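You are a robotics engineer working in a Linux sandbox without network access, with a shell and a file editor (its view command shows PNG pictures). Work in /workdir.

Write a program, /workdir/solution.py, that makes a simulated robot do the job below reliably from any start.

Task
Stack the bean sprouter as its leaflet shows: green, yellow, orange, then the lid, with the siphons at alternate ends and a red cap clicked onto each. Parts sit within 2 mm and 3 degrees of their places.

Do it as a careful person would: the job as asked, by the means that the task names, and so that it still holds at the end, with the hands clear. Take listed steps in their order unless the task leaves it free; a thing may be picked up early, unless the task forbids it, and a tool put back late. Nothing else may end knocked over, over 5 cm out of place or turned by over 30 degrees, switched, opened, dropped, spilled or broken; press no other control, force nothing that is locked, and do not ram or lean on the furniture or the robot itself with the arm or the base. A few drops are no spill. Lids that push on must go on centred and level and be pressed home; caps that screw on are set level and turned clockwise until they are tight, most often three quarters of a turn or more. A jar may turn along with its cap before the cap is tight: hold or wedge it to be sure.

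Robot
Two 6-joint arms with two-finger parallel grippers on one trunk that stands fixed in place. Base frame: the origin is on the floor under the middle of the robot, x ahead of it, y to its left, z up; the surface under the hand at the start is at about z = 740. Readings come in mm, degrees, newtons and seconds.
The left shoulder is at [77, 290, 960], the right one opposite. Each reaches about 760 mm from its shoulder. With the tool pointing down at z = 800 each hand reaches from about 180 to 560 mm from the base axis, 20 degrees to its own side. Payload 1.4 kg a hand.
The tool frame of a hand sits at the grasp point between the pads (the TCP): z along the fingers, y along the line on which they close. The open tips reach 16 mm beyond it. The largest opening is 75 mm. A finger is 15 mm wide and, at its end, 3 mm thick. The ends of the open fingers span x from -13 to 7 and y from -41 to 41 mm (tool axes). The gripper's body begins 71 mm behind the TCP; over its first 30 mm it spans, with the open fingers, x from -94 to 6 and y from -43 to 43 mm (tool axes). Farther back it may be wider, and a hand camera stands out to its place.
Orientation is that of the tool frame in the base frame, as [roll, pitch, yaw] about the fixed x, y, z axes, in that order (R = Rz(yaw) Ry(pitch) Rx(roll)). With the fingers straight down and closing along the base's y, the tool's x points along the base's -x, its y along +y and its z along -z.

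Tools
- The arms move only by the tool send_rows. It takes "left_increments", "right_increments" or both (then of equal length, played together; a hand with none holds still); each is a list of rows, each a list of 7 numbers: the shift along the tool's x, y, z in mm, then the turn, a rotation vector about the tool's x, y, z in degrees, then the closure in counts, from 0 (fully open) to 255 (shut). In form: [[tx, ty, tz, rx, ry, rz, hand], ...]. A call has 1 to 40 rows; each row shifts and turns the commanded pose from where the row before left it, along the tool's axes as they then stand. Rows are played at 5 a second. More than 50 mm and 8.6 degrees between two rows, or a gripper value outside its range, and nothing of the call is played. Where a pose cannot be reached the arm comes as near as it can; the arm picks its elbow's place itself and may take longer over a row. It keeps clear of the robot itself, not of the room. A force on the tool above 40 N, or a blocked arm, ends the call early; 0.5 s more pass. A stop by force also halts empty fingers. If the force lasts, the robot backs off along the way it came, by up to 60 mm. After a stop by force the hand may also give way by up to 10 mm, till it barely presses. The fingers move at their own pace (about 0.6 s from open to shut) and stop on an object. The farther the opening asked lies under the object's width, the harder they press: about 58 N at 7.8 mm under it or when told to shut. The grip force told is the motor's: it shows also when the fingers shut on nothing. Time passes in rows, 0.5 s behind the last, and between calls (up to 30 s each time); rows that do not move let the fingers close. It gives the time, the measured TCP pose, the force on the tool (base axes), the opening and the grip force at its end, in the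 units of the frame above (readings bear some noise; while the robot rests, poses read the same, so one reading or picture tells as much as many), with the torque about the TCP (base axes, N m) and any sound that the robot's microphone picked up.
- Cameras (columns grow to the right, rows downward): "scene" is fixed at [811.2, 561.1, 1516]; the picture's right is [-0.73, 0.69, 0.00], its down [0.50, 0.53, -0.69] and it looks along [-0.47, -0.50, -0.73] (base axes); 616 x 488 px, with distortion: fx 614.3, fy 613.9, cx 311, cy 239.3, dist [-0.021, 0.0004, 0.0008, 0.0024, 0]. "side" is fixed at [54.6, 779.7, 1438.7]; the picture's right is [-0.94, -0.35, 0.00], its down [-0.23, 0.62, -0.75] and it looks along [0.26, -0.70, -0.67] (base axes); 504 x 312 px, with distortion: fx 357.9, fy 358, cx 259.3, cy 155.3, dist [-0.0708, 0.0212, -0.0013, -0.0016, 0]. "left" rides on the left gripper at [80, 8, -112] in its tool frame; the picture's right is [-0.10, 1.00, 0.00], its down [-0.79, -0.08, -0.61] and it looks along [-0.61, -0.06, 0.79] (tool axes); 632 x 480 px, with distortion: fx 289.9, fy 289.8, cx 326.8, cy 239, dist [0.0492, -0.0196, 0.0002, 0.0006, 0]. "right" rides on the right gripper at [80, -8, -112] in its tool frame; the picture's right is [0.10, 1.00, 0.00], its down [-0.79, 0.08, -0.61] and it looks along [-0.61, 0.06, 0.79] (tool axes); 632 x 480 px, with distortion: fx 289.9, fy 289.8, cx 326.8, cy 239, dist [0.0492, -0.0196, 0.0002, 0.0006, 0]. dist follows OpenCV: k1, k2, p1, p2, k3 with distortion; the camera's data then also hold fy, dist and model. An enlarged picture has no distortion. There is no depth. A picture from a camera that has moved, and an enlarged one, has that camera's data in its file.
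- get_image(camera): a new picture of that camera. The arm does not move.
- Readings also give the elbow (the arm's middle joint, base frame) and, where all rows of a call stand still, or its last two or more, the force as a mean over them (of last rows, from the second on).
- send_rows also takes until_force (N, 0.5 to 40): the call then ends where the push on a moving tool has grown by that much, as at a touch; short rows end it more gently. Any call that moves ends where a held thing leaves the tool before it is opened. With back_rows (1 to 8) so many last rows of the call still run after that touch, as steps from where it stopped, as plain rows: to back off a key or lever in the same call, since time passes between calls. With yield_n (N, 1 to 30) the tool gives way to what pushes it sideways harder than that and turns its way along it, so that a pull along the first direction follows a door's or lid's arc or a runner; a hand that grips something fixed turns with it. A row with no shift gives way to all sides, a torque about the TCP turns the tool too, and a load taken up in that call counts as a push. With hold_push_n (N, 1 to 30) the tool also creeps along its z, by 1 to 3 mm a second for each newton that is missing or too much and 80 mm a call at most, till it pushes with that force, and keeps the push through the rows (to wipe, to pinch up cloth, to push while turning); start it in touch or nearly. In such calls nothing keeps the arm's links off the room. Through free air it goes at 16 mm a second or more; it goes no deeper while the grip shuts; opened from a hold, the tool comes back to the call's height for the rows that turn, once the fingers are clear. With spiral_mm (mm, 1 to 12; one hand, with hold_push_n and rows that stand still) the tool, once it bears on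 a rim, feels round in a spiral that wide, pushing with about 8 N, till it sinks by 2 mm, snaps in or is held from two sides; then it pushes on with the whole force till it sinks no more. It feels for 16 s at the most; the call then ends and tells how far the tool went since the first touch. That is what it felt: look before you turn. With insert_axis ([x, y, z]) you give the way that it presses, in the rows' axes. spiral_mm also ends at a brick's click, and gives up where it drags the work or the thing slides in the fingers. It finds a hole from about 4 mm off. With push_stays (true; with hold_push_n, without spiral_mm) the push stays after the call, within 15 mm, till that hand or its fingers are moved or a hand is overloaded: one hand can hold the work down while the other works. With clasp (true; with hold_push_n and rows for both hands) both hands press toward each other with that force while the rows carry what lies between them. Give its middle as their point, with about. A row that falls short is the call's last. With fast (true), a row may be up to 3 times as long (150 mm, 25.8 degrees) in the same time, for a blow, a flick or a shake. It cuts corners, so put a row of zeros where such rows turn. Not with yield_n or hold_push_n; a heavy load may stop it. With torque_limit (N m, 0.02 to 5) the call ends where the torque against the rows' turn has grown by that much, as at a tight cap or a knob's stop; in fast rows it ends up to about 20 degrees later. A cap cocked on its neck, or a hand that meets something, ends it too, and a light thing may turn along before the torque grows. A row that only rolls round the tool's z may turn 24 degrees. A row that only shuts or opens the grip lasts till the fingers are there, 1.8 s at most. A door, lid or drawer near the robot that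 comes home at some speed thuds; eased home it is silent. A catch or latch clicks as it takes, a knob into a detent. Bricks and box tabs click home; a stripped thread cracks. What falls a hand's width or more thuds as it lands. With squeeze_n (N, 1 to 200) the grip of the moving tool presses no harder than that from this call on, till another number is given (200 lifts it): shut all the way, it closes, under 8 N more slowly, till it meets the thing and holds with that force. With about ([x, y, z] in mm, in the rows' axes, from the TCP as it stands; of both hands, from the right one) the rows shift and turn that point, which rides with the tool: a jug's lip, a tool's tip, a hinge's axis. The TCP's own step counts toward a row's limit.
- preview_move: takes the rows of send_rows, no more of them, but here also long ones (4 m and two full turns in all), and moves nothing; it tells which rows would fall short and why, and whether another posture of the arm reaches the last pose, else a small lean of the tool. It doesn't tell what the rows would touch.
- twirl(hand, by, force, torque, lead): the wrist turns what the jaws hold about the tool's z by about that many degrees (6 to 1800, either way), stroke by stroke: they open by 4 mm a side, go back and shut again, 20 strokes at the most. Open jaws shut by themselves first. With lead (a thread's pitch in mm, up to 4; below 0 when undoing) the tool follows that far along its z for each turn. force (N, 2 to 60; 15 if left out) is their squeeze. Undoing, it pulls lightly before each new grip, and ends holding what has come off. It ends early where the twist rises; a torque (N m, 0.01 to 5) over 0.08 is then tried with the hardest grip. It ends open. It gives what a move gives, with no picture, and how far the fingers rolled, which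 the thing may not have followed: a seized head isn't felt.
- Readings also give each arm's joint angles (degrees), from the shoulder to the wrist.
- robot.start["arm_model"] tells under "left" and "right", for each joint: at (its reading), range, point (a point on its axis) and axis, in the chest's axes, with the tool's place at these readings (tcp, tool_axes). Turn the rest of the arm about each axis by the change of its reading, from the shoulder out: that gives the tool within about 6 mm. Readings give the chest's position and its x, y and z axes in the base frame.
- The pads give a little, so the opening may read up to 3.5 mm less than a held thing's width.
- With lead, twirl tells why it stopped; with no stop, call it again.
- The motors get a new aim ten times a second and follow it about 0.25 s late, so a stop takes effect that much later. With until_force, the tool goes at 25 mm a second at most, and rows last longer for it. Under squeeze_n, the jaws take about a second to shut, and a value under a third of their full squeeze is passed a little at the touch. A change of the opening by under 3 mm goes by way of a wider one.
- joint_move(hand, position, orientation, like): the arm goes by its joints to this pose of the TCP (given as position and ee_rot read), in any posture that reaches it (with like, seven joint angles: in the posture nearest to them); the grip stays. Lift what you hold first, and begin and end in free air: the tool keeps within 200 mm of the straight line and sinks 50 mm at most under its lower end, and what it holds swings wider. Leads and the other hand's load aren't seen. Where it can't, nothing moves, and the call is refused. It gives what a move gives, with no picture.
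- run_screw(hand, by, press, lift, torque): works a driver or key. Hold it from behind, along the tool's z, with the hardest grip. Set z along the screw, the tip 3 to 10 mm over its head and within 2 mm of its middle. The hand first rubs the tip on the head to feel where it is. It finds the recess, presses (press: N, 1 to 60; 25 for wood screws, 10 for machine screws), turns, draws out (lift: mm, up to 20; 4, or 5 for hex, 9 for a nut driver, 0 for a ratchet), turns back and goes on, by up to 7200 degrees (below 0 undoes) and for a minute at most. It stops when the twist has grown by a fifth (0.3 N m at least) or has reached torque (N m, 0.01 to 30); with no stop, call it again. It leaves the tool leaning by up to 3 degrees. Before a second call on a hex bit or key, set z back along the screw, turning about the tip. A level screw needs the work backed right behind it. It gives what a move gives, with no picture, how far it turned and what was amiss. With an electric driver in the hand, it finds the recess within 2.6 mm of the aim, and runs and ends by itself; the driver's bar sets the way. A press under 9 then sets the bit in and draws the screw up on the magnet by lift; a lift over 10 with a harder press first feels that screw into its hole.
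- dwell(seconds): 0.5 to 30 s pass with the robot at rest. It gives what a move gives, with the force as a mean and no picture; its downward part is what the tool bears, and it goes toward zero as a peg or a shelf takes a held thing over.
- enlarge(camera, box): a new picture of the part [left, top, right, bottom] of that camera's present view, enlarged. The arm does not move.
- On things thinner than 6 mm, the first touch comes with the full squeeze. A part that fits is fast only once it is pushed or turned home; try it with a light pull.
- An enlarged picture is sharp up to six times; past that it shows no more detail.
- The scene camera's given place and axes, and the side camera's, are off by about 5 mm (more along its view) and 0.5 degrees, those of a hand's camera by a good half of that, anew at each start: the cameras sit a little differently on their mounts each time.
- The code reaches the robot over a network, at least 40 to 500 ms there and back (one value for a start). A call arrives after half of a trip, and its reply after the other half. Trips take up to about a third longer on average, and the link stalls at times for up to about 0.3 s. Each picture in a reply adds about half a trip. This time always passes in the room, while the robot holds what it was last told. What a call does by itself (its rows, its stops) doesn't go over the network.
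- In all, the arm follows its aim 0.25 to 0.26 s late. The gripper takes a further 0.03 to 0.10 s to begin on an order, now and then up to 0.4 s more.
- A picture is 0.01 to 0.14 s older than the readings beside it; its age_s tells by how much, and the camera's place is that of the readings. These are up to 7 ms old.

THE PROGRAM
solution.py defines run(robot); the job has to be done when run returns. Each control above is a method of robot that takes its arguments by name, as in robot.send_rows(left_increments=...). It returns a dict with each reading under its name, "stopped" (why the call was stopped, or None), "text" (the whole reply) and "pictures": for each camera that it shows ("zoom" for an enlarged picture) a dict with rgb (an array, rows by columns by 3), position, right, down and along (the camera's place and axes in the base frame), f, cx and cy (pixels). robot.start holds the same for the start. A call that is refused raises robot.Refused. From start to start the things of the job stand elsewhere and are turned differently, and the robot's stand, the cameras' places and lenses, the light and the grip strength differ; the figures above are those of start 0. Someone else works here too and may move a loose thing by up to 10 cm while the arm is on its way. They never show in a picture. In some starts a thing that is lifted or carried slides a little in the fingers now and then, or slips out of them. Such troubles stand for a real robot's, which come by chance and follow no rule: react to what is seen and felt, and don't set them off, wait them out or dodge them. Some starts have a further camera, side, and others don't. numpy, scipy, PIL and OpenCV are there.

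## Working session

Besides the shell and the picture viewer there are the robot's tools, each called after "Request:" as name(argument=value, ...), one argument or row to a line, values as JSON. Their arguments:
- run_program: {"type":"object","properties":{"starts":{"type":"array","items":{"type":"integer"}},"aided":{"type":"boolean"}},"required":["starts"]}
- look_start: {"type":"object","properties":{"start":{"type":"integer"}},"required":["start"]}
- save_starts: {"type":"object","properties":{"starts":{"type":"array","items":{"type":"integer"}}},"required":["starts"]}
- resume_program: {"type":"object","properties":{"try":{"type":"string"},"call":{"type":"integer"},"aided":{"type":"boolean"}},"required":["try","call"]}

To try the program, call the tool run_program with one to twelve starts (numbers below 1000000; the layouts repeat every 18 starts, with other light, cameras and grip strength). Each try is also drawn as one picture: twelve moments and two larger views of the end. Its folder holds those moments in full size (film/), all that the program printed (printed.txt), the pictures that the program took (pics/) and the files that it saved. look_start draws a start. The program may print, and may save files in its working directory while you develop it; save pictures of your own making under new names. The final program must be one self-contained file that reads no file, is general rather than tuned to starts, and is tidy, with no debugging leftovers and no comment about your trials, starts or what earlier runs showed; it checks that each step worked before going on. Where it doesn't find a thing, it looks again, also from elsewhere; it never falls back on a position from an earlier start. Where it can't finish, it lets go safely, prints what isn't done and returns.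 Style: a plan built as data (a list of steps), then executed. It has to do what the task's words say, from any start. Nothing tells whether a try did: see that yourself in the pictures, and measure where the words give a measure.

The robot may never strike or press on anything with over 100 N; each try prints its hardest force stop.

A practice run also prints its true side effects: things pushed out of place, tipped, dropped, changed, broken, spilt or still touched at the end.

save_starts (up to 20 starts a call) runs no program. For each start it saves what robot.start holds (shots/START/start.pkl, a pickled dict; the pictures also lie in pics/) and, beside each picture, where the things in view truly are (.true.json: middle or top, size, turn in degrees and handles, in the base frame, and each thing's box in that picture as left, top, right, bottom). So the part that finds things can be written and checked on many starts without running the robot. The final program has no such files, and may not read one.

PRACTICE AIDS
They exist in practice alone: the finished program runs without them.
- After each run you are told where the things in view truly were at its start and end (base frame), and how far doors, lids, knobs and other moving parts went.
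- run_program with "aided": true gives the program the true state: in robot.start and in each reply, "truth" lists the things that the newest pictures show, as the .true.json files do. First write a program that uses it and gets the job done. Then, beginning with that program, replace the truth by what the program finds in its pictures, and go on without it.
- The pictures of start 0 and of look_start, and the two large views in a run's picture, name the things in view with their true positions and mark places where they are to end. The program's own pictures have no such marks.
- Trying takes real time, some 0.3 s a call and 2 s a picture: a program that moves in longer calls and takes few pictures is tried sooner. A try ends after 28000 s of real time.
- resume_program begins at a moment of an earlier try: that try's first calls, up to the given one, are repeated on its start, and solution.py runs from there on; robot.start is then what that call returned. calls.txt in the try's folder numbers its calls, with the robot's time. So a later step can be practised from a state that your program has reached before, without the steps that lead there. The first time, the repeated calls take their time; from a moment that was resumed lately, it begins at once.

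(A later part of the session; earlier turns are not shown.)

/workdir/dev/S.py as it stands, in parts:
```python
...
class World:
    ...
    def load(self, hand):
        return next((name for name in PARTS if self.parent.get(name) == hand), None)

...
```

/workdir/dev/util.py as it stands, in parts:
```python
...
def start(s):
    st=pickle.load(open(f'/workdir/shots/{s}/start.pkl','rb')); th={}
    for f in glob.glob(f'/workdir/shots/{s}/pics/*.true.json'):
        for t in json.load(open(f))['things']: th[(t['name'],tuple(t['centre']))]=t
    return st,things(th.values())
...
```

```bash
cd /workdir/dev; cat src/30_arm.py; sed -n 95,234p src/40_belief.py
```

```text
# ------------------------------------------------------ arms and their shapes

class Arm:
    """One arm: a turning base, three pitching joints, a wrist swing and the tool's roll."""

    def __init__(self, start, hand):
        model = start["arm_model"][hand]
        chest = pose(np.array(start["chest axes"]).T, start["chest position"])
        self.moving = [i for i, (low, high) in enumerate(model["range"]) if high > low]
        self.at = np.array(model["at"])[self.moving]
        self.limits = np.array(model["range"])[self.moving]
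        self.points = apply(chest, np.array(model["point"])[self.moving])
        self.axes = unit(np.array(model["axis"])[self.moving] @ chest[:3, :3].T)
        self.home = chest @ pose(Rotation.from_matrix(np.array(model["tool_axes"]).T).as_matrix(), model["tcp"])
        self.base = self.points[0]
        wrist = self.points[5] + self.axes[5] * ((self.points[4] - self.points[5]) @ self.axes[5])
        self.wrist = apply(inv(self.home), wrist)
        self.shoulder = np.array([norm(self.points[1, :2] - self.base[:2]), self.points[1, 2]])
        self.links = norm(np.diff(np.vstack([self.points[1:4], wrist]), axis=0), axis=1)
        swing = np.cross(self.home[:3, 2], self.axes[1]) @ self.axes[4]
        self.signs = np.sign([self.axes[0, 2], 1, 1, 1, swing, self.axes[5] @ self.home[:3, 2]])
        self.zero = self.at - self.signs * self.solve(self.home)[0]
        self.hand, self.opening, self.width = hand, OPEN, 0.0
        self.read(start)

    def read(self, reply):
        R = Rotation.from_euler("xyz", reply[self.hand + "_ee_rot"], degrees=True).as_matrix()
        self.reading, self.gap = pose(R, reply[self.hand + "_position"]), reply[self.hand + "_finger_gap"]
        self.joints = self.inverse(self.reading)
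        self.residue = inv(self.forward(self.joints)) @ self.reading

    def forward(self, joints):
        T = np.eye(4)
        for axis, point, angle in zip(self.axes, self.points, joints - self.at):
            R = rotation(axis * angle)
            T = T @ pose(R, point - R @ point)
        return T @ self.home

    def solve(self, T):
        """For one or many poses: the links' angles, and the places of the joints and of the wrist motor's end."""
        up = np.array([0.0, 0.0, 1.0])
        wrist = T[..., :3, :3] @ self.wrist + T[..., :3, 3]
        out = unit((wrist - self.base) * (1, 1, 0))
        across, along = np.cross(up, out), T[..., :3, 2]
        swing = np.sum(along * across, -1)
        last = unit(along - swing[..., None] * across)
        shoulder = self.base * (1, 1, 0) + out * self.shoulder[0] + up * self.shoulder[1]
        knuckle = wrist - self.links[2] * last
        span = knuckle - shoulder
        a, b, c = self.links[0], self.links[1], norm(span, axis=-1)
        bend = np.arccos(np.clip((c * c - a * a - b * b) / (2 * a * b), -1, 1))
        upper = np.arctan2(np.sum(span * out, -1), span[..., 2]) - np.arctan2(b * np.sin(bend), a + b * np.cos(bend))
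        pitch = np.arctan2(np.sum(last * out, -1), last[..., 2]) % (2 * np.pi)
        roll = np.arctan2(np.sum(T[..., :3, 0] * across, -1), np.sum(T[..., :3, 1] * across, -1))
        angles = [np.arctan2(out[..., 1], out[..., 0]), upper, bend, pitch - upper - bend, np.arcsin(swing), roll]
        elbow = shoulder + a * (out * np.sin(upper)[..., None] + up * np.cos(upper)[..., None])
        motor = wrist + WRIST_MOTOR * np.cross(last, across)
        return np.degrees(np.stack(angles, -1)), np.stack([shoulder, elbow, knuckle, wrist, motor], -2)

    def inverse(self, T):
        return self.zero + self.signs * self.solve(T)[0]

    def bent(self, T, offsets):
        """Where the tool at T gets when each joint is turned by its offset."""
        joints = self.inverse(T)
        return self.forward(joints + offsets) @ inv(self.forward(joints)) @ T

    def margin(self, T, offsets):
        """Degrees left to the nearest joint limit, with the elbow kept a little bent."""
        joints = self.inverse(T) - offsets
        return np.minimum(joints - self.limits[:, 0] - (0, 0, 16, 0, 0, 0), self.limits[:, 1] - joints).min(-1)

    def balls(self, poses, gap):
        """Balls (x, y, z, radius) that cover the hand and the arm at each of the poses."""
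        poses = np.reshape(poses, (-1, 4, 4))
        shoulder, elbow, knuckle, wrist, motor = self.solve(poses)[1].transpose(1, 0, 2)
        links = [a + (b - a) * s for a, b in ((shoulder, elbow), (elbow, knuckle), (wrist, motor)) for s in (0.4, 0.7, 1)]
        links = np.dstack([np.stack(links, 1), np.tile([45, 45, 55, 45, 50, 55, 38, 38, 38], (len(poses), 1))])
        return np.hstack([place_balls(poses, hand_balls(gap)), links])

    def arc(self, A, B):
        """Poses from A to B that swing about the base and turn the hand the way its joint allows."""
        ends = []
        for T in (A, B):
            x, y, z = apply(T, self.wrist) - self.base
            bearing = math.degrees(math.atan2(y, x))
            yaw = math.degrees(math.atan2(-T[0, 1], T[1, 1]))
            ends.append((np.array([bearing, math.hypot(x, y), z, bearing + wrap(yaw - bearing)]), turn(z=-yaw) @ T))
        (a, rest_a), (b, rest_b) = ends
        turning = max(abs(b[3] - a[3]), norm(rotvec(inv(rest_a) @ rest_b)))
        poses = []
        for s in np.linspace(0, 1, 2 + int(max(norm(B[:3, 3] - A[:3, 3]) / 25, turning / 6)))[1:]:
            bearing, radius, z, yaw = a + (b - a) * s
            R = (turn(z=yaw) @ between(rest_a, rest_b, s))[:3, :3]
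            poses.append(pose(R, self.base + apply(turn(z=bearing), (radius, 0, z)) - R @ self.wrist))
        return poses


def hand_balls(gap):
    """Balls that cover the hand, for one gap of the fingers or for each of many."""
    finger = [(x, y, z, r) for z, xs, y, r in ((13, (3, -5), 2, 3), (4, (2, -5, -12), 3, 4),
                                               (-8, (1, -11, -22), 4.5, 5.5), (-24, (-2, -17, -32), 8, 9),
                                               (-48, (-8, -32, -58), 13, 17), (-62, (-84,), 12, 17)) for x in xs]
    body = [(x, y, -80, 25) for x in (-10, -44, -78) for y in (-30, 30)]
    body += [(-44, 0, -125, 36), (-44, 0, -175, 58), (10, 0, -120, 14), (48, 0, -120, 14), (88, 0, -122, 26)]
    balls = np.vstack([finger, np.multiply(finger, (1, -1, 1, 1)), body])
    opening = np.outer(np.repeat((0.5, -0.5, 0), (len(finger), len(finger), len(body))), (0, 1, 0, 0))
    return balls + np.multiply.outer(gap, opening)


def part_balls(kind):
    if kind == "cap":
        return np.array([(0, 0, z, CAP_RADIUS + 1) for z in (7, 14)], float)
    grid = itertools.product(np.linspace(-1, 1, 9) * HALF[0], np.linspace(-1, 1, 7) * HALF[1], (0, TOP[kind]), [0])
    return np.array([ball for ball in grid if ball[2] == 0 or (np.abs(ball[:2]) == HALF).any()])


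def lowest(kind, T):
    if kind == "cap":
        return min(T[2, 3] + height * T[2, 2] - radius * norm(T[2, :2]) for radius, height in CAP_PROFILE)
    return apply(T, corners(kind))[:, 2].min()


def place_balls(poses, balls):
    centres = balls[..., :3] @ poses[:, :3, :3].transpose(0, 2, 1) + poses[:, None, :3, 3]
    return np.dstack([centres, np.broadcast_to(balls[..., 3], centres.shape[:2])])


def part_blocks(kind, T, solid=False):
    """A part as blocks, each a pose with half sizes."""
    (x, y), top = HALF, TOP[kind]
    if kind == "cap":
        blocks = [((0, 0, top / 2), (CAP_RADIUS - 1, CAP_RADIUS - 1, top / 2))]
    elif kind == "lid":
        blocks = [((0, 0, top / 2), (x, y, top / 2)), ((0, 0, HANDLE[2] / 2), (*HANDLE[:2], HANDLE[2] / 2))]
    elif solid:
        blocks = [((0, 0, top / 2), (x, y, top / 2))]
    else:
        blocks = [((0, 0, FLOOR[kind] / 2), (x, y, FLOOR[kind] / 2))]
        for side in (-1, 1):
            blocks += [((side * (x - WALL / 2), 0, top / 2), (WALL / 2, y, top / 2)),
                       ((0, side * (y - WALL / 2), top / 2), (x, WALL / 2, top / 2))]
    return [(T @ shift(*centre), np.array(half)) for centre, half in blocks]


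def clearance(balls, blocks):
    """The least distance from each set of balls to the blocks."""
    least = np.full(balls.shape[:-2], 1e3)
    for T, half in blocks:
        beyond = np.abs(apply(inv(T), balls[..., :3])) - half
        distance = norm(np.maximum(beyond, 0), axis=-1) + np.minimum(beyond.max(-1), 0)
        least = np.minimum(least, (distance - balls[..., 3]).min(-1))
    return least


def ball_clearance(balls, others):
    others = others.reshape(-1, 4)
    distance = cdist(balls.reshape(-1, 4)[:, :3], others[:, :3]) - others[:, 3]
    return (distance.min(1).reshape(balls.shape[:-1]) - balls[..., 3]).min(-1)


def in_sight(eye, points, blocks, balls):
    """Which of the points no block or ball hides from the eye."""
    way = unit(points - eye)
    length = norm(points - eye, axis=1) - 3
    nearest = np.clip(way @ (balls[:, :3] - eye).T, 0, length[:, None])
    clear = (norm(eye + nearest[..., None] * way[:, None] - balls[:, :3], axis=2) > balls[:, 3] + 2).all(1)
    for T, half in blocks:
        origin, slope = apply(inv(T), eye), way @ T[:3, :3] + 1e-9
        low, high = (-half - origin) / slope, (half - origin) / slope
        enter, leave = np.minimum(low, high).max(1), np.maximum(low, high).min(1)
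        clear &= (enter > leave) | (enter > length) | (leave < 0)
    return clear

        self.clicked = False
        for camera, picture in start["pictures"].items():
            T = View(picture).pose
            if camera in HANDS:
                self.parent[camera + " camera"] = camera
                self.belief.set(camera + " camera", inv(self.arms[camera].reading) @ T, spread(2, 2, 3.5, 0.3, 0.3, 0.3))
                self.belief.set(camera + " offsets", np.zeros(6), spread(1.5, 1.5, 1.5, 2.5, 2.5, 2.5))
                self.belief.set(camera + " play", np.zeros(6), spread(*self.PLAY))
            else:
                self.belief.set(camera + " camera", T, spread(5, 5, 9, 0.5, 0.5, 0.5))

    def frame(self, name, mean=None):
        """The believed pose of a hand's tool, a camera or a part."""
        mean = mean or self.belief.mean
        if name in HANDS:
            arm = self.arms[name]
            return arm.forward(arm.joints + mean[name + " offsets"] + mean[name + " play"]) @ arm.residue
        return self.frame(self.parent[name], mean) @ mean[name] if name in self.parent else mean[name]

    def sources(self, name):
        if name in HANDS:
            return {name + " offsets", name + " play"}
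        return {name} | (self.sources(self.parent[name]) if name in self.parent else set())

    def relation(self, origin, name):
        """The pose of a frame in another (None is the base) as a function of the state, and what it depends on."""
        if origin is None:
            return lambda mean: self.frame(name, mean), self.sources(name)
        return lambda mean: inv(self.frame(origin, mean)) @ self.frame(name, mean), self.sources(origin) ^ self.sources(name)

    def offsets(self, hand):
        return self.belief.mean[hand + " offsets"] + self.belief.mean[hand + " play"]

    def listen(self, reply):
        self.clicked |= any(sound in str(reply.get("heard")) for sound in ("snap", "click"))

    def note(self, reply):
        """Takes in new readings; the farther an arm went, the less is known of its errors."""
        self.listen(reply)
        for hand, arm in self.arms.items():
            before = arm.joints
            arm.read(reply)
            moved = np.abs(arm.joints - before)
            self.belief.loosen(hand + " offsets", spread(0.02, 0.025, 0.035, 0.055, 0.05, 0.04) * moved.sum())
            self.belief.fade(hand + " play", np.exp(-moved - 0.05 * moved.sum()), self.PLAY)

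    def attach(self, name, hand):
        """From now on the part rides with the hand, or with None stays where it is."""
        function, names = self.relation(hand, name)
        mean = self.belief.mean
        self.belief.replace(name, function(mean), self.belief.slope(function, names, mean))
        self.parent.pop(name, None)
        if hand:
            self.parent[name] = hand
            self.carried.add(name)

    def join(self, name, base):
        """Notes a part as placed; what is covered needs no more watching."""
        self.base_of[name] = base
        self.known.add(name)
        self.covered.add(name if name in CAPS else base)

    def restack(self, name):
        """Expects each tier about under the one above it, as all may have been pushed; returns them, top first."""
        if name not in self.base_of:
            return [name]
        base, mean = self.base_of[name], self.belief.mean
        down = inv(self.seating(name, base)[0])
        self.belief.replace(base, mean[name] @ down, self.belief.slope(lambda state: state[name] @ down, [name], mean))
        self.loosen(base, 1.2, 0, 0, 0.7)
        return [name] + self.restack(base)

    def reopen(self, tray):
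        """Takes back that a tray is placed; returns its base."""
        self.restack(tray)
        self.covered.remove(self.base_of[tray])
        self.loosen(tray, 1, 0.5, 0.5, 0.5)
        return self.base_of.pop(tray)

    def seating(self, name, base):
        """The seat on a base that a part is nearest to, and the part's pose in it."""
        T = inv(self.frame(base)) @ self.frame(name)
        return min(((seat, inv(seat) @ T) for seat in seats(kind_of(name), base)), key=lambda pair: norm(to_vector(pair[1])))

    def rest(self, name, base, sigma):
        """Takes in that a part lies flat on its base, to within sigma (mm and degrees)."""
        relation, (seat, miss) = self.relation(base, name), self.seating(name, base)
        information, noise = spread(0, 0, 1, 1, 1, 0) / sigma ** 2, 1e-4 * np.eye(6)
        prior = np.linalg.inv(self.belief.doubt(*relation) + noise)
        step = np.linalg.solve(information + prior, -information @ to_vector(miss))
        self.belief.update(*relation, seat @ miss @ from_vector(step), information, noise)

    def beside(self, tray, name):
        """How far a part's middle is outside a tray's walls, seen from above."""
        return norm(np.maximum(np.abs((inv(self.frame(tray)) @ self.frame(name))[:2, 3]) - HALF, 0))

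    def load(self, hand):
        return next((name for name in PARTS if self.parent.get(name) == hand), None)

    def slack(self, name, across, up, tilt, yaw):
        """A covariance for a part, given about the vertical."""
        A = adjoint(pose(self.frame(name)[:3, :3].T))
        return A @ spread(across, across, up, tilt, tilt, yaw) @ A.T

    def nudge(self, name):
        """A covariance for a part that has slid in the fingers or been pushed."""
        return self.slack(name, *((3, 3, 5, 5) if name in self.parent else (7, 0.3, 0.3, 5)))

    def loosen(self, name, *sigmas):
        self.belief.loosen(name, self.slack(name, *sigmas))

    def in_view(self):
        return [name for name in PARTS if name in self.known and name not in self.covered]

    def leaflet_block(self):
        """The leaflets lean back; while they haven't been seen, they count as close behind the dish."""
        foot = self.leaflet
        if foot is None:
            foot = level(self.frame("dish")[0, 3] + 110 if "dish" in self.known else 550, 200, TABLE, 0)
        return foot @ turn(y=30) @ shift(20, LEAFLET_WIDTH / 2 - 590, 155), np.array([22, 600, 160])

    def blocks(self, without=(), solid=False):
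        """The leaflets, the robot's own stand and the parts."""
        blocks = [self.leaflet_block(), (shift(10, 0, 832), np.array([155, 435, 35]))]
        bottom = max([TABLE] + [self.frame(name)[2, 3] + TOP[name] - FOOT for name in self.covered.intersection(without)])
        for name in PARTS:
            if name in self.known.union(self.base_of) - self.covered.union(without):
                T = self.frame(name)
                blocks += part_blocks(kind_of(name), T, solid)
                if self.base_of.get(name) in self.covered:
                    under = abs(T[2, 3] - bottom) / 2
                    blocks.append((T @ shift(z=-under), np.append(HALF, under)))
        return blocks

    def balls(self, hand):
        return self.arms[hand].balls(self.frame(hand), self.arms[hand].gap)[0]

    def margin(self, hand, poses):
        return self.arms[hand].margin(np.asarray(poses), self.offsets(hand))
```

```bash
cd /workdir/dev; ./lg 36_71 348 400 'fit#|  rows|^$' | cut -c1-200 | head -30; W=150 ./sm 36_78 36_79 36_85
```

```text
348 sits orange [0.6 0 0] [0 0.7] true [385 -3 872] -63 tilt 0 err [-3.2 -5 0.2] true [385 -4 836] 117 tilt 0 err [-3.2 -4.7 0.2]
348 stack green [0 -0.2] t[0 0] e[0 -0.2] yellow [0.6 -0.2] t[1 0] e[-0.4 -0.2] orange [0.7 0.4] t[1 1] e[-0.3 -0.6]
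351 MOVE cap 3 right cost 5.9 base orange grasp [0.9 0.9 23] lean 20 q [64 64 64 71 83 18] [49 47 65 75 109 -66] to [400.6 -45.5 862.3] off [-0.4 0.4 -0.8 2.6 1 -1.1]
351 watch left 553 dist 531 elev 0.43 frame 0.02
353 route left 45 22
354 PRINT cap onto orange: no clear way for the right hand
357 MOVE cap 3 right cost 7.1 base orange grasp [0.9 0.9 23] lean 20 q [64 64 64 71 83 18] [49 47 65 75 109 -66] to [400.5 -45.3 862.2] off [-0.4 0.4 -0.8 2.6 1 -1]
357 watch left 486 dist 531 elev 0.44 frame 0.02
357 PRINT cap onto orange: no clear way for the right hand
360 MOVE cap 3 left cost 8 base None grasp [0.9 -0.9 23] lean 20 q [58 48 96 55 85 12] [24 36 120 43 97 -20] to [266.9 245.6 740] off [0.6 -0.4 0.3 0 -0.3 -0.8]
360 watch right 553 dist 636 elev 0.61 frame 0.0
361 route right 127 26
365 route left 47 40
371 grasp miss [0.1 -0.9 0.1 0 -0.1 0]
375 watch right 561 dist 622 elev 0.58 frame 0.04
377 route left 37 39
389 cap rests [(0 -120 [1 0.49 0.3 0]) (180 14 [0.6 0.29 0.2 0])] true [268 246 750] 104 tilt 0 err [-0.1 -0.2 -0.8]
390 loosened right offsets right orange
390 loosened orange right orange
390 loosened vote 0.08
391 loosened orange scene orange
391 loosened vote 0.07
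391 MOVE cap 3 left cost 2.9 base orange grasp [-2.1 -3.6 22] lean 20 q [20 11 150 15 110 79] [45 41 71 49 88 -3] to [400.1 -45.1 861.7] off [0.4 0.1 0.3 -1 0.3 -0.9]
391 watch right 243 dist 357 elev 0.48 frame 0.0
392 route right 114 28
395 route left 45 34
== 36_78
19 MOVE green left cost 1.2 lean 10 
29 PRINT green onto dish: green not seen where expected 
33 MOVE green left cost 0.9 lean 10 56 reconsidered 0.08 (-1.6 -1.4) (0.7 -0.4) (-0.2 -0.5) 81 reconsidered 0.03 E[0 -0.1 1.8] S[0.4 0.4 0.3] S[0.4 0 
94 MOVE cap 1 left cost 3.7 lean 20 (1.3 -1) (-0.1 -0.5) E[-0.7 0 9] S[0.1 0.1 0.3] S[0.2 0 0.2] 
166 MOVE yellow right cost 4.9 lean 10 
208 MOVE yellow left cost 1.6 lean 10 235 reconsidered 0.36 (0 -0.8) (0.4 -1) (-1.1 0.6) (0.1 0.3) E[0 0.1 3.8] E[0.2 -0.1 1.3] S[0.2 0.8 0.4] S[0.3 0
291 MOVE cap 3 left cost 4.7 lean 30 
312 PRINT cap onto yellow: cap 3 not seen where expected 320 cap rests [(0 -118 [0.87 0 0.64 0.73]) (180 46 [0.46 0 0.38 0.43]) (90 173 [0.47 0 0.13 0
326 MOVE cap 3 right cost 4.5 lean 30 (-0.2 -0.3) E[-0.3 -0.5 8.3] 382 unclicked [1.1 1.3 0.9 0.6 -0.4 0] S[0.7 0.2 0.3] S[0.7 0 0.1] 
396 MOVE orange left cost 2.7 lean 20 (-0.9 0.1) (-0.5 0.1) E[0.2 0 1.6] S[0.4 0.3 0.3] S[0.4 0 0.2] 
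460 MOVE cap 2 left cost 4.6 lean 30 (0.3 -1) (0.5 -0.3) E[0.5 0.3 9.1] S[0.4 0.1 0] S[0.4 0 0.1] 
535 MOVE orange left cost 1.8 lean 20 570 reconsidered -0.1 (0.5 0.7) (-0.3 -0.5) E[-0.1 -0.5 2] S[0.7 0.1 0.3] S[0.5 0 0.3] 
595 MOVE lid right cost 5.6 lean 0 
623 MOVE lid left cost 2.9 lean 30 659 reconsidered 0.04 (-0.6 0.1) E[0.4 0.1 1.8] 670 reconsidered -0.03 S[0.5 0.8 0.5] S[0.4 0 0.2] 

== 36_79
31 MOVE green left cost 2.3 lean 20 (0.3 1.3) (0.2 1.1) (0 -0.1) E[0.1 -0.1 2.5] S[0.2 0.8 0.5] S[0.4 0 0.3] 
99 MOVE cap 1 right cost 2 lean 0 
108 PRINT cap onto green: cap 1 not seen where expected 116 cap rests [(0 167 [0.82 0 0 1]) (90 96 [0.62 0 0.16 0.73]) (90 96 [0.6 0 0.18 0.73]) (180 
122 MOVE cap 1 right cost 2.4 lean 0 (-0.1 -0.7) E[0.2 0.4 7.8] S[0.3 0.1 0.2] S[0.4 0 0.1] 
177 MOVE yellow right cost 1.7 lean 10 (0.1 -1) (-0.3 0.7) E[0 0.8 2.1] S[0.6 0.2 0.2] S[0.7 0 0] 
235 MOVE cap 2 right cost 4.3 lean 30 (0.3 0.3) E[1 -0.1 8.4] S[1 0.1 0.1] S[1.1 0 0.1] 
293 MOVE orange left cost 3.6 lean 30 (0.9 1.4) (0.9 0.4) (-0.4 0.4) E[-2 0.5 6.5] E[-1.2 0.1 0.8] (0.5 0.8) E[0.1 -0.2 2.7] S[1 0.5 0.3] S[0.8 0 0] 
375 MOVE orange right cost 1.8 lean 20 (-0.8 -0.8) (-0.3 0) E[0.4 -0.4 4.4] E[0.5 -0.3 1.1] (0.3 0.2) E[0.3 0.3 2.3] S[0.3 0.4 0.2] S[0.3 0 0.1] 
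446 MOVE cap 3 right cost 3.5 lean 20 (-0.3 0.3) E[0.2 0.5 9] S[0.1 0.2 0.2] S[0.4 0 0.2] 
510 MOVE lid right cost 2.7 lean 30 (-0.1 0.1) E[-0.4 -0.6 3.7] (1 0.6) (0.5 -0.4) 571 reconsidered 0.09 E[-0.2 2.2 -1.2] (0.5 -1.5) (1.2 -0.9) E[0.8 

== 36_85
23 MOVE green left cost 0.6 lean 0 (0.3 -2.2) (0.2 -0.1) E[0.4 -0.1 2.3] S[0.5 0.5 0.7] S[0.4 0 0] 
74 MOVE cap 1 left cost 2.5 lean 0 (-0.5 0.9) (0.9 0.4) (-0.8 -0.7) (0.7 -0.2) E[0.1 0.2 8.6] S[0.8 0.4 0.2] S[0.6 0 0.1] 
166 MOVE yellow left cost 2.2 lean 20 (0.8 0) (0 0.6) E[-0.8 0.1 2.3] S[0.5 0.4 0.3] S[0.6 0 0.1] 
224 MOVE cap 3 left cost 1.5 lean 0 
250 PRINT cap onto yellow: cap 3 has left the fingers 255 cap rests [(90 -96 [0.93 0 1 0.97]) (90 -94 [0.94 0 1 0.96]) (90 86 [0.74 0 0.52 0.81]) (90 
257 MOVE cap 3 left cost 4.2 lean 54 290 cap rests [(0 156 [0.96 0.34 0.98 0]) (180 -33 [0.46 0.19 0.53 0]) (90 -67 [0.29 0.11 0.68 0]) (90 -67 [0.28 
292 MOVE cap 3 left cost 1.4 lean 0 (-0.2 -0.4) E[0.4 0.4 8.4] S[0.6 0 0.1] S[0.6 0 0] 
350 MOVE orange left cost 1.1 lean 10 (-0.2 0.9) (-0.4 -1.1) (0.5 0.1) E[0.1 0.2 2.7] S[0.7 0.5 0.2] S[0.8 0 0] 
412 MOVE cap 2 left cost 2.6 lean 10 (-0.7 0.2) (-1.1 -0.1) (-0.6 0.3) E[0.1 0.7 8.1] S[0.8 0 0.1] S[0.9 0 0] 
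494 MOVE lid left cost 1.7 lean 20 (-0.6 -0.4) (0.2 0.3) E[-0.3 1.2 2.1] 556 reconsidered 0.27 (0.3 -0.1) 561 reconsidered 0.27 E[0.3 0.4 0.8] S[0.5 0
```

```bash
cd /workdir/runs; for d in 033_* 034_* 036_*; do echo -n "${d#*start}:$(grep -c snap $d/log.txt) "; done; echo; cd ../dev; ./lg 36_78 370 396 'fit#' | cut -c1-150; ./fmax 36
```

```text
45:3 46:3 47:1 48:3 49:3 50:0 51:3 52:3 53:3 54:3 55:3 56:3 47:3 50:3 57:3 58:3 59:3 60:3 61:3 62:3 63:3 64:3 65:3 66:3 67:3 71:3 72:3 78:3 79:3 80:3 81:3 82:3 83:3 84:3 85:3 86:3 
372 miss [-0.2 -0.3 16.8 0 -0.3 0] relerr [0.4 -0.2 0.3]
373 rows right 4 [494.1 80 853.8] F [2.8 3.1 0.5] gap 14.8 
373 enter [-0.3 -0.5 8.3 0.1 -0.3 0] relerr [0.3 -0.4 0.7]
374 rows right 5 [494.9 80.5 845.9] F [-2.6 -1.1 2.1] gap 14.8 
382 unclicked [1.1 1.3 0.9 0.6 -0.4 0]
383 rows right 1 [495.2 80.8 844.4] F [-4 -3.7 3.5] gap 14.8 snap
384 rows right 1 [494.8 80.9 845.2] F [1.6 0.6 1.3] gap 27.8 
385 rows right 6 [494.9 79.9 882.3] F [4.8 5.3 0.3] gap 27.8 
389 loosened left offsets left green
389 loosened green left green
389 loosened vote 0.03
389 sits yellow [0.7 0.2 0.3] [0.6 0.2] true [534 100 836] -159 tilt 0 err [8.8 -4.7 0] true [534 99 800] 21 tilt 0 err [8.2 -4 -0.2]
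393 sits yellow [0.7 0 0.1] [0.6 0.3] true [534 100 836] -159 tilt 0 err [8.8 -4.6 -0.1] true [534 99 800] 21 tilt 0 err [8.3 -3.9 -0.1]
393 stack green [0 -0.1] t[1 0] e[-1 -0.1] yellow [0.5 0.3] t[1 1] e[-0.5 -0.7]
395 loosened right offsets right orange
395 loosened vote 0.04
396 MOVE orange left cost 2.7 base yellow grasp [-26.1 53.5 36] lean 20 q [-6 68 46 48 83 -21] [22 40 72 53 104 41] to [542.5 95.1 850] off [0 -0.3 -0
396 watch right 257 dist 373 elev 0.49 frame 0.02
67:12 71:11 72:13 78:10 79:10 80:11 81:10 82:9 83:9 84:8 85:11 86:9 
```

```bash
cd /workdir/dev; ./lg 36_78 291 326 '  rows' | cut -c1-190 | head -50; echo; ./lg 36_78 19 33 '  rows' | cut -c1-190 | head -30
```

```text
291 fit#607 scene yellow sup 0.88 seen 0.77 sur 1 sc 0.6 d [-0.3 0.6 2.6 0 0 0] true [533 99 836] -159 tilt 0 err [8.9 -5.3 2.4]
291 fit#608 scene orange sup 0.39 seen 0.65 sur 0.5 sc 0.5 d [0 0 -0.2 0 0 0] true [608 293 762] -17 tilt 0 err [9.5 -4.7 -0.3]
291 fit#609 scene lid sup 1.00 seen 1.00 sur 1.2 sc 0.5 d [-1 1.6 -6.1 0 0 0] true [383 -233 756] 82 tilt 0 err [5.1 -5.3 -6.2]
291 fit#610 scene orange sup 0.42 seen 0.65 sur 0.5 sc 0.5 d [0.4 -0.9 -1.8 0 0.1 1.1] true [608 293 762] -17 tilt 0 err [9.6 -5.7 -1.9]
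291 MOVE cap 3 left cost 4.7 base yellow grasp [-5.3 0 21.2] lean 30 q [42 70 47 40 110 38] [31 42 79 40 114 48] to [502.2 79.3 825.7] off [0.4 0.3 -0.7 -1.5 -0.1 2.8]
291 watch right 414 dist 515 elev 0.59 frame 0.02
292 route right 108 8
297 route left 36 41
300 fit#611 left cap sup 0.98 seen 1.00 sur 1.5 sc 8 d [2.3 -2.3 4.4 -0.2 -0.7 -0.1] true [506 -59 750] -46 tilt 0 err [9.1 -7.8 2.1]
304 fit#612 left cap sup 0.96 seen 1.00 sur 0.9 sc 8.3 d [0.2 -0.6 1.5 0.1 -0.2 -0.1] true [506 -59 750] -46 tilt 0 err [7.1 -6.2 -0.8]
308 fit#613 left cap sup 0.52 seen 0.82 sur 1.5 sc 8.9 d [-2 -1.3 -1.7 0.1 0.2 -0.2] true [506 -59 750] -46 tilt 0 err [5 -6.8 -3.9]
308 fit#614 left cap sup 0.59 seen 0.80 sur 1.2 sc 8.9 d [-2.1 -1.3 -4 0.1 0.3 -0.3] true [506 -59 750] -46 tilt 0 err [4.8 -6.8 -6.3]
308 fit#615 left cap sup 0.59 seen 0.79 sur 1 sc 8.9 d [-2.1 -1.2 -4 0.2 0.7 -0.1] true [506 -59 750] -46 tilt 0 err [4.9 -6.8 -6.3]
311 fit#616 side cap sup 0.11 seen 0.18 sur 0.7 sc 2 d [0.3 -0.4 -0.1 0 0 0] true [506 -59 750] -46 tilt 0 err [7.1 -5.9 -2.4]
312 fit#617 left cap sup 0.98 seen 1.00 sur 1.1 sc 2.6 d [-1.2 -1.5 -0.5 -0.1 0 -0.1] true [459 -65 750] 95 tilt 0 err [6.2 -5.9 -1.8]
312 fit#618 left cap sup 0.93 seen 0.89 sur 1.8 sc 1.9 d [0.6 0.2 0.6 0.1 -0.3 0.2] true [506 -59 750] -46 tilt 0 err [7.4 -5.3 -1.7]
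312 PRINT cap onto yellow: cap 3 not seen where expected
316 fit#619 left cap sup 0.97 seen 1.00 sur 0.6 sc 2.4 d [0.7 0 0.4 -0.1 0 0] true [459 -65 750] 95 tilt 0 err [7.8 -4.1 -1.1]
317 fit#620 left cap sup 0.96 seen 1.00 sur 1.5 sc 9.5 d [3.7 -0.4 -1 0.1 -0.1 0] true [506 -59 750] -46 tilt 0 err [5.5 -5.2 -0.5]
317 fit#621 left cap sup 0.80 seen 1.00 sur 3.4 sc 10 d [-3.2 -0.4 2.5 -0.1 -0.1 -0.1] true [506 -59 750] -46 tilt 0 err [5 -5.1 -2]
317 fit#622 left cap sup 0.49 seen 1.00 sur 0.6 sc 10.2 d [0.2 0.7 5.7 7.3 0 0] true [506 -59 750] -46 tilt 0 err [7.4 -5.4 -2.2]
317 fit#623 left cap sup 0.17 seen 0.90 sur 0.4 sc 10.8 d [0.1 2.9 -7.2 4.1 0 0] true [506 -59 750] -46 tilt 0 err [-4.8 -8.4 -2.1]
317 fit#624 left cap sup 0.31 seen 1.00 sur 0.2 sc 10 d [0 2 -2.9 0.6 0 0] true [506 -59 750] -46 tilt 0 err [-0.1 -7.7 -2]
317 fit#625 left cap sup 0.22 seen 1.00 sur 0.3 sc 9.5 d [0 3.1 -3.4 3.7 0 0] true [506 -59 750] -46 tilt 0 err [2.5 -8.9 -2]
317 fit#626 left cap sup 0.47 seen 1.00 sur 0.4 sc 9.2 d [0 1.6 -3 7.4 0 0] true [506 -59 750] -46 tilt 0 err [4.9 -5.1 -2]
317 fit#627 left cap sup 0.25 seen 1.00 sur 0.3 sc 9.5 d [-0.1 -1.3 -3.6 2.3 0 0] true [506 -59 750] -46 tilt 0 err [3.2 -1 -1.9]
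317 fit#628 left cap sup 0.34 seen 1.00 sur 0.4 sc 10 d [0 0.1 -2.8 8.6 0 0] true [506 -59 750] -46 tilt 0 err [0.3 -1.8 -2]
317 fit#629 left cap sup 0.14 seen 1.00 sur 0.2 sc 10.6 d [0 0.5 -4.6 -0.3 0 0] true [506 -59 750] -46 tilt 0 err [-1 -1.1 -2]
320 fit#630 left cap sup 0.87 seen 1.00 sur 0.3 sc 9.5 d [0.3 0 -0.2 0.1 0 0] true [506 -59 750] -46 tilt 0 err [5.8 -5.2 -0.8]
320 fit#631 right cap sup 0.84 seen 0.76 sur 0.2 sc 4.4 d [-0.4 -4.2 -0.5 0 0 0] true [506 -59 750] -46 tilt 0 err [5 -9.3 -1]
320 fit#632 side cap sup 0.88 seen 0.83 sur 0.7 sc 2 d [3.9 -3.3 -2.2 0 0 0] true [506 -59 750] -46 tilt 0 err [9.3 -8.5 -2.8]
320 fit#633 left cap sup 0.77 seen 1.00 sur 0.9 sc 10 d [-0.8 -0.1 0.7 -0.1 0 0] true [506 -59 750] -46 tilt 0 err [5.8 -5.2 -2.7]
320 fit#634 right cap sup 0.83 seen 0.76 sur 0.3 sc 4.5 d [0.1 -4.4 1.2 0.1 0.1 0] true [506 -59 750] -46 tilt 0 err [4.9 -9.5 -3.2]
320 fit#635 side cap sup 0.88 seen 0.82 sur 0.7 sc 2 d [-4.2 -3 2.3 0 0 0] true [506 -59 750] -46 tilt 0 err [9.2 -8.1 -4.3]
320 fit#636 left cap sup 0.45 seen 1.00 sur 0.5 sc 10.2 d [0.3 0 0.4 0 0 0] true [506 -59 750] -46 tilt 0 err [7.8 -5.5 -2.5]
320 fit#637 right cap sup 0.13 seen 0.69 sur 0.4 sc 4.4 d [0.1 0.3 -3 -6 0 0] true [506 -59 750] -46 tilt 0 err [4.5 -3.6 -2.3]
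320 fit#638 side cap sup 0.54 seen 0.72 sur 1.2 sc 2 d [0.4 1.3 1.9 -25.1 0 0] true [506 -59 750] -46 tilt 0 err [9 0.2 -2.5]
320 fit#639 left cap sup 0.47 seen 1.00 sur 0 sc 9.2 d [0 0 0 0.1 0 0] true [506 -59 750] -46 tilt 0 err [4.9 -5.1 -2.1]
320 fit#640 right cap sup 0.20 seen 0.65 sur 0.2 sc 4.4 d [-0.1 -3.4 1.4 -5.6 0 0] true [506 -59 750] -46 tilt 0 err [3.9 -2.5 -1.9]
320 fit#641 side cap sup 0.31 seen 1.00 sur 1.4 sc 2 d [0.5 -7.6 4.2 -27.7 0 0] true [506 -59 750] -46 tilt 0 err [2.2 -2 -2.5]
320 fit#642 left cap sup 0.87 seen 1.00 sur 0.3 sc 9.5 d [0.3 0 -0.2 0.1 0 0] true [506 -59 750] -46 tilt 0 err [5.8 -5.2 -0.8]
320 fit#643 right cap sup 0.84 seen 0.76 sur 0.2 sc 4.4 d [-0.4 -4.2 -0.5 0 0 0] true [506 -59 750] -46 tilt 0 err [5 -9.3 -1]
320 fit#644 side cap sup 0.88 seen 0.83 sur 0.7 sc 2 d [3.9 -3.3 -2.2 0 0 0] true [506 -59 750] -46 tilt 0 err [9.3 -8.5 -2.8]
320 fit#645 left cap sup 0.77 seen 1.00 sur 0.9 sc 10 d [-0.8 -0.1 0.7 -0.1 0 0] true [506 -59 750] -46 tilt 0 err [5.8 -5.2 -2.7]
320 fit#646 right cap sup 0.83 seen 0.76 sur 0.3 sc 4.5 d [0.1 -4.4 1.2 0.1 0.1 0] true [506 -59 750] -46 tilt 0 err [4.9 -9.5 -3.2]
320 fit#647 side cap sup 0.88 seen 0.82 sur 0.7 sc 2 d [-4.2 -3 2.3 0 0 0] true [506 -59 750] -46 tilt 0 err [9.2 -8.1 -4.3]
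320 fit#648 left cap sup 0.47 seen 1.00 sur 0 sc 9.2 d [0 0 0 0.1 0 0] true [506 -59 750] -46 tilt 0 err [4.9 -5.1 -2.1]
320 fit#649 right cap sup 0.20 seen 0.65 sur 0.2 sc 4.4 d [-0.1 -3.4 1.4 -5.6 0 0] true [506 -59 750] -46 tilt 0 err [3.9 -2.5 -1.9]
320 fit#650 side cap sup 0.31 seen 1.00 sur 1.4 sc 2 d [0.5 -7.6 4.2 -27.7 0 0] true [506 -59 750] -46 tilt 0 err [2.2 -2 -2.5]
320 fit#651 left cap sup 0.45 seen 1.00 sur 0.5 sc 10.2 d [0.3 0 0.4 0 0 0] true [506 -59 750] -46 tilt 0 err [7.8 -5.5 -2.5]

19 fit#82 scene green sup 0.69 seen 0.95 sur 0.8 sc 0.5 d [0.3 0.3 -1.3 0 0 0] true [382 299 762] 79 tilt 0 err [6.9 0.2 -1.3]
19 fit#83 scene yellow sup 0.94 seen 1.00 sur 1.3 sc 0.5 d [0.5 0.2 2.5 0 0.1 0] true [572 -232 762] 26 tilt 0 err [7.1 -2.7 2.4]
19 fit#84 scene orange sup 0.51 seen 1.00 sur 0.7 sc 0.5 d [-0.3 0.7 -2.2 0 0.1 0] true [608 293 762] -17 tilt 0 err [7.2 1 -2.3]
19 fit#85 scene dish sup 0.95 seen 1.00 sur 0.7 sc 0.5 d [0.3 -0.8 3.3 0 0 0] true [533 99 763] -159 tilt 0 err [8.2 -1.3 3.5]
19 fit#86 scene lid sup 1.00 seen 0.72 sur 0.7 sc 0.5 d [-0.2 0.7 -2.2 0 0 0] true [383 -233 756] 82 tilt 0 err [5.6 -3.1 -2]
19 fit#87 scene green sup 0.70 seen 0.96 sur 0.4 sc 0.5 d [0.4 0.2 -2.1 0 0 -0.1] true [382 299 762] 79 tilt 0 err [6.8 0.2 -2.2]
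19 fit#88 scene orange sup 0.55 seen 1.00 sur 0.4 sc 0.5 d [0.5 0.4 -1.5 0 0.1 0.2] true [608 293 762] -17 tilt 0 err [8 0.2 -1.7]
19 MOVE green left cost 1.2 base dish grasp [2.9 -53.5 36.6] lean 10 q [4 37 103 41 80 -98] [17 55 60 57 96 38] to [540.6 98.2 778.2] off [0.2 -1.1 0.8 -1.9 -0.2 3.2]
19 watch right 262 dist 336 elev 0.39 frame 0.0
20 route right 107 14
22 route left 32 45
25 fit#89 left green sup 0.05 seen 0.92 sur 1 sc 2.4 d [0.8 6.1 -0.5 1 -0.2 0.2] true [337 232 762] 81 tilt 0 err [46.5 68.5 -0.5]
25 fit#90 left green sup 0.05 seen 0.92 sur 0.8 sc 2.4 d [1.3 6.1 -0.1 1 -0.3 0.4] true [337 232 762] 81 tilt 0 err [46.6 69 -0.2]
25 fit#91 left green sup 0.06 seen 0.92 sur 0.7 sc 2.4 d [1.1 7.3 -0.7 0.7 -0.1 1.7] true [337 232 762] 81 tilt 0 err [45.3 69.2 -0.8]
28 fit#92 scene green sup 0.07 seen 0.39 sur 0.2 sc 2.8 d [-0.1 -0.2 0.4 0 0 0] true [337 232 762] 81 tilt 0 err [52.1 66.5 0.4]
28 fit#93 right green sup 0.10 seen 0.97 sur 1.3 sc 2.5 d [-5.2 4.3 -8.5 0.2 0.7 0.3] true [337 232 762] 81 tilt 0 err [46.9 62.8 -8.6]
28 fit#94 side green sup 0.04 seen 0.92 sur 0.5 sc 1.4 d [0.8 0.8 1.6 0 0 0] true [337 232 762] 81 tilt 0 err [51.4 67.7 1.5]
28 fit#95 scene green sup 0.10 seen 0.39 sur 0.5 sc 2.8 d [1.2 0.6 0 0 0 2.3] true [337 232 762] 81 tilt 0 err [51.6 68 -0.1]
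28 fit#96 right green sup 0.10 seen 0.99 sur 2.1 sc 2.5 d [-7 13.1 -8.3 0.2 0.6 1.3] true [337 232 762] 81 tilt 0 err [37.9 62.7 -8.4]
28 fit#97 right green sup 0.17 seen 0.98 sur 2.7 sc 2.5 d [-16.6 7.2 -6.4 0.1 -0.3 4.6] true [337 232 762] 81 tilt 0 err [41.7 51.7 -6.5]
28 fit#98 side green sup 0.04 seen 0.93 sur 0.9 sc 1.4 d [5.4 0 0.1 0 0 1.5] true [337 232 762] 81 tilt 0 err [53 72 0]
29 fit#99 left green sup 0.05 seen 0.92 sur 0.9 sc 1.5 d [0.9 5.7 -0.2 0.9 -0.2 0.2] true [337 232 762] 81 tilt 0 err [46.9 68.6 -0.3]
29 fit#100 left orange sup 1.00 seen 0.42 sur 0.9 sc 1.8 d [-2.4 -4 -0.7 -0.4 0.4 -0.2] true [608 293 762] -17 tilt 0 err [4.1 -3 -0.8]
29 fit#101 left dish sup 1.00 seen 0.45 sur 0.9 sc 0.9 d [0.4 -0.8 -1.3 0.1 0.1 0.1] true [533 99 763] -159 tilt 0 err [8.9 -2.3 -1.2]
29 fit#102 left green sup 0.05 seen 0.92 sur 1.1 sc 1.5 d [3.9 3.8 -0.7 0.6 -0.8 0.2] true [337 232 762] 81 tilt 0 err [50.2 70.6 -0.8]
29 fit#103 left green sup 0.19 seen 0.68 sur 3.7 sc 1.4 d [-4.6 33.7 -0.4 2.3 0 2] true [337 232 762] 81 tilt 0 err [19.9 68.4 -0.5]
29 PRINT green onto dish: green not seen where expected
30 fit#104 left orange sup 0.99 seen 0.42 sur 0.5 sc 1.8 d [-0.4 0.1 0.5 0 0 0] true [608 293 762] -17 tilt 0 err [8 -0.3 0.4]
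30 fit#105 left dish sup 1.00 seen 0.45 sur 0.4 sc 0.9 d [0 -0.3 -0.2 0 0.1 0] true [533 99 763] -159 tilt 0 err [8.8 -1.6 0]
30 fit#106 left green sup 0.83 seen 0.56 sur 0.2 sc 1.1 d [1.4 -2.8 0 0 0 0.9] true [337 232 762] 81 tilt 0 err [8 -1.1 0]
```

```bash
cd /workdir; ls pics | head -40; ls start0/pics; grep -n "def seats" -A8 dev/src/*.py
```

```text
a.png
b.png
m0.png
m1.png
000_left.json
000_left.png
000_right.json
000_right.png
000_scene.json
000_scene.png
000_side.json
000_side.png
dev/src/40_belief.py:72:def seats(kind, base):
dev/src/40_belief.py-73-    """The poses that a part may have on its base."""
dev/src/40_belief.py-74-    if kind == "cap":
dev/src/40_belief.py-75-        return [level(*SIPHON[:2], CAP_SEAT, yaw) for yaw in range(0, 360, 15)]
dev/src/40_belief.py-76-    yaws = (180,) if kind in TRAYS and base in TRAYS else (0, 180)
dev/src/40_belief.py-77-    return [level(0, 0, TOP[base] - FOOT, yaw) for yaw in yaws]
dev/src/40_belief.py-78-
dev/src/40_belief.py-79-
dev/src/40_belief.py-80-class World:
```

View /workdir/start0/pics/000_left.png

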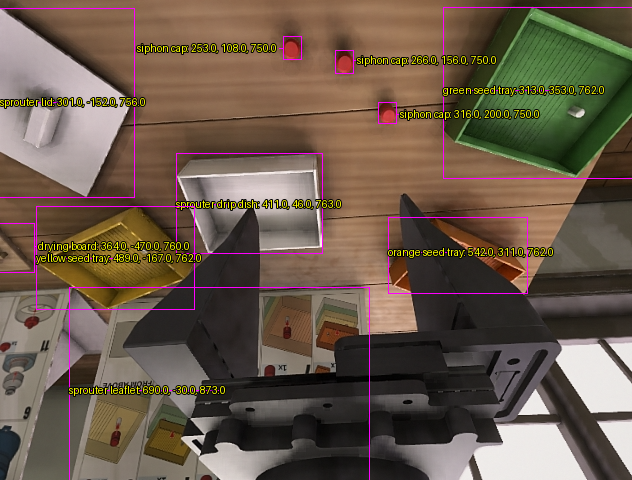

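```bash
cd /workdir; ls runs | head -8; ls runs/001_start0 runs/002_start0 2>/dev/null | head -30; grep -n "enlarge" runs/001_start0/solution.py | head
```

```text
002_start1
003_start9
004_start6
005_start6
006_start6
007_start0
008_start0
009_start0grep: runs/001_start0/solution.py: No such file or directory
```

```bash
cd /workdir; python3 - <<'EOF'
import json,glob,numpy as np,cv2
# rectify the leaflet from hand pictures in which it is best seen
best=[]
for run,c,yaw in (("036_start67",(744,203,873),-88),("036_start72",(690,-30,873),-91),("036_start80",(648,178,873),-89),("036_start81",(687,169,873),-91)):
    c=np.array(c,float)
    for f in glob.glob(f"runs/{run}/pics/*_left.json")+glob.glob(f"runs/{run}/pics/*_right.json")+glob.glob(f"runs/{run}/pics/*_side.json"):
        if 'true' in f: continue
        j=json.load(open(f)); R=np.array([j['right'],j['down'],j['along']]); p=R@(c-j['position'])
        if p[2]<50: continue
        u=j['f']*p[:2]/p[2]+(j['cx'],j['cy'])
        if 'side' not in f: best.append((abs(u[0]-320)+abs(u[1]-130)*2+p[2]/3,f))
best.sort(); print(best[:5])
ims=[cv2.rotate(cv2.imread(f[:-5]+'.png'),cv2.ROTATE_180) for _,f in best[:1]]
cv2.imwrite('pics/a.png',cv2.resize(ims[0],None,fx=1.6,fy=1.6,interpolation=cv2.INTER_CUBIC))
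EOF
ls runs/002_start1; ls -d runs/001* 
```

```text
[(np.float64(262.68466304347425), 'runs/036_start81/pics/417_right.json'), (np.float64(269.2647843272248), 'runs/036_start80/pics/440_right.json'), (np.float64(296.7158190259718), 'runs/036_start80/pics/239_right.json'), (np.float64(314.4713977772637), 'runs/036_start81/pics/307_right.json'), (np.float64(341.1932234947592), 'runs/036_start80/pics/373_right.json')]
calls.txt
film
film.png
printed.txt
solution.pyls: cannot access 'runs/001*': No such file or directory
```

```bash
cd /workdir; cat > solution.py <<'EOF'
import cv2, numpy as np
def run(robot):
    t=[t for t in robot.start["truth"] if t["name"]=="sprouter leaflet"][0]
    print(t, [t for t in robot.start["truth"] if "dish" in t["name"]][0])
    p=robot.start["pictures"]["side"]
    q=np.array([p["right"],p["down"],p["along"]])@(np.array(t["centre"])-p["position"])
    u=p["f"]*q[:2]/q[2]+(p["cx"],p["cy"])
    r=robot.enlarge(camera="side",box=[int(max(u[0]-70,0)),int(max(u[1]-65,0)),int(u[0]+70),int(u[1]+65)])
    cv2.imwrite("leaflet.png",r["pictures"]["zoom"]["rgb"][...,::-1])
EOF
```

```text
(no output)
```

Request:
run_program(
  starts=[0],
  aided=true,
)

```text
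start 0: the program ran to its end; ended at 0 s after 1 calls; force stops 0; side effects: none; picture: runs/037_start0/film.png
truly, at the start (base frame, mm): sprouter drip dish middle [411.0, 46.0, 763.0], turned 89.0 degrees; green seed tray middle [313.0, 353.0, 762.0], turned 70.0 degrees; yellow seed tray middle [489.0, -167.0, 762.0], turned 112.0 degrees; orange seed tray middle [542.0, 311.0, 762.0], turned -121.0 degrees; sprouter lid middle [301.0, -152.0, 756.0], turned 134.0 degrees; siphon cap middle [316.0, 200.0, 750.0], turned -49.0 degrees; siphon cap middle [266.0, 156.0, 750.0], turned 11.0 degrees; siphon cap middle [253.0, 108.0, 750.0], turned 77.0 degrees; cone disc middle [264.0, -375.0, 771.0], turned -90.0 degrees; cone disc middle [354.0, -375.0, 771.0], turned -90.0 degrees; red sealing ring middle [454.0, -370.0, 761.0], turned -90.0 degrees; cone disc middle [264.0, -470.0, 771.0], turned -90.0 degrees; cone disc middle [354.0, -470.0, 771.0], turned -90.0 degrees; sprouter leaflet middle [690.0, -30.0, 873.0], turned -91.0 degrees; drying board middle [364.0, -470.0, 760.0], turned -90.0 degrees; drum hood middle [454.0, -470.0, 777.0], turned -90.0 degrees
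truly, at the end (base frame, mm): sprouter drip dish middle [411.0, 46.0, 763.0], turned 89.0 degrees; green seed tray middle [313.0, 353.0, 762.0], turned 70.0 degrees; yellow seed tray middle [489.0, -167.0, 762.0], turned 112.0 degrees; orange seed tray middle [542.0, 311.0, 762.0], turned -121.0 degrees; sprouter lid middle [301.0, -152.0, 756.0], turned 134.0 degrees; siphon cap middle [316.0, 200.0, 750.0], turned -49.0 degrees; siphon cap middle [266.0, 156.0, 750.0], turned 11.0 degrees; siphon cap middle [253.0, 108.0, 750.0], turned 77.0 degrees; cone disc middle [264.0, -375.0, 771.0], turned -90.0 degrees; cone disc middle [354.0, -375.0, 771.0], turned -90.0 degrees; red sealing ring middle [454.0, -370.0, 761.0], turned -90.0 degrees; cone disc middle [264.0, -470.0, 771.0], turned -90.0 degrees; cone disc middle [354.0, -470.0, 771.0], turned -90.0 degrees; sprouter leaflet middle [690.0, -30.0, 873.0], turned -91.0 degrees; drying board middle [364.0, -470.0, 760.0], turned -90.0 degrees; drum hood middle [454.0, -470.0, 777.0], turned -90.0 degrees
{'name': 'sprouter leaflet', 'centre': [690.0, -30.0, 873.0], 'size': [420.0, 193.0, 265.0], 'yaw': -91.0, 'tilt': 0, 'foot_top_z': [740.0, 1005.0]} {'name': 'sprouter drip dish', 'centre': [411.0, 46.0, 763.0], 'size': [150.0, 110.0, 46.0], 'yaw': 89.0, 'tilt': 0, 'foot_top_z': [740.0, 786.0]}
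```

View /workdir/runs/037_start0/leaflet.png

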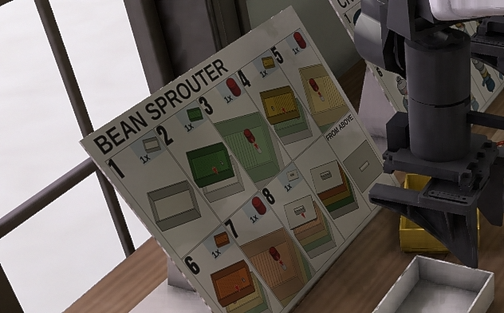

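```bash
cd /workdir; cp dev/final_035.py solution.py
```

```text
(no output)
```

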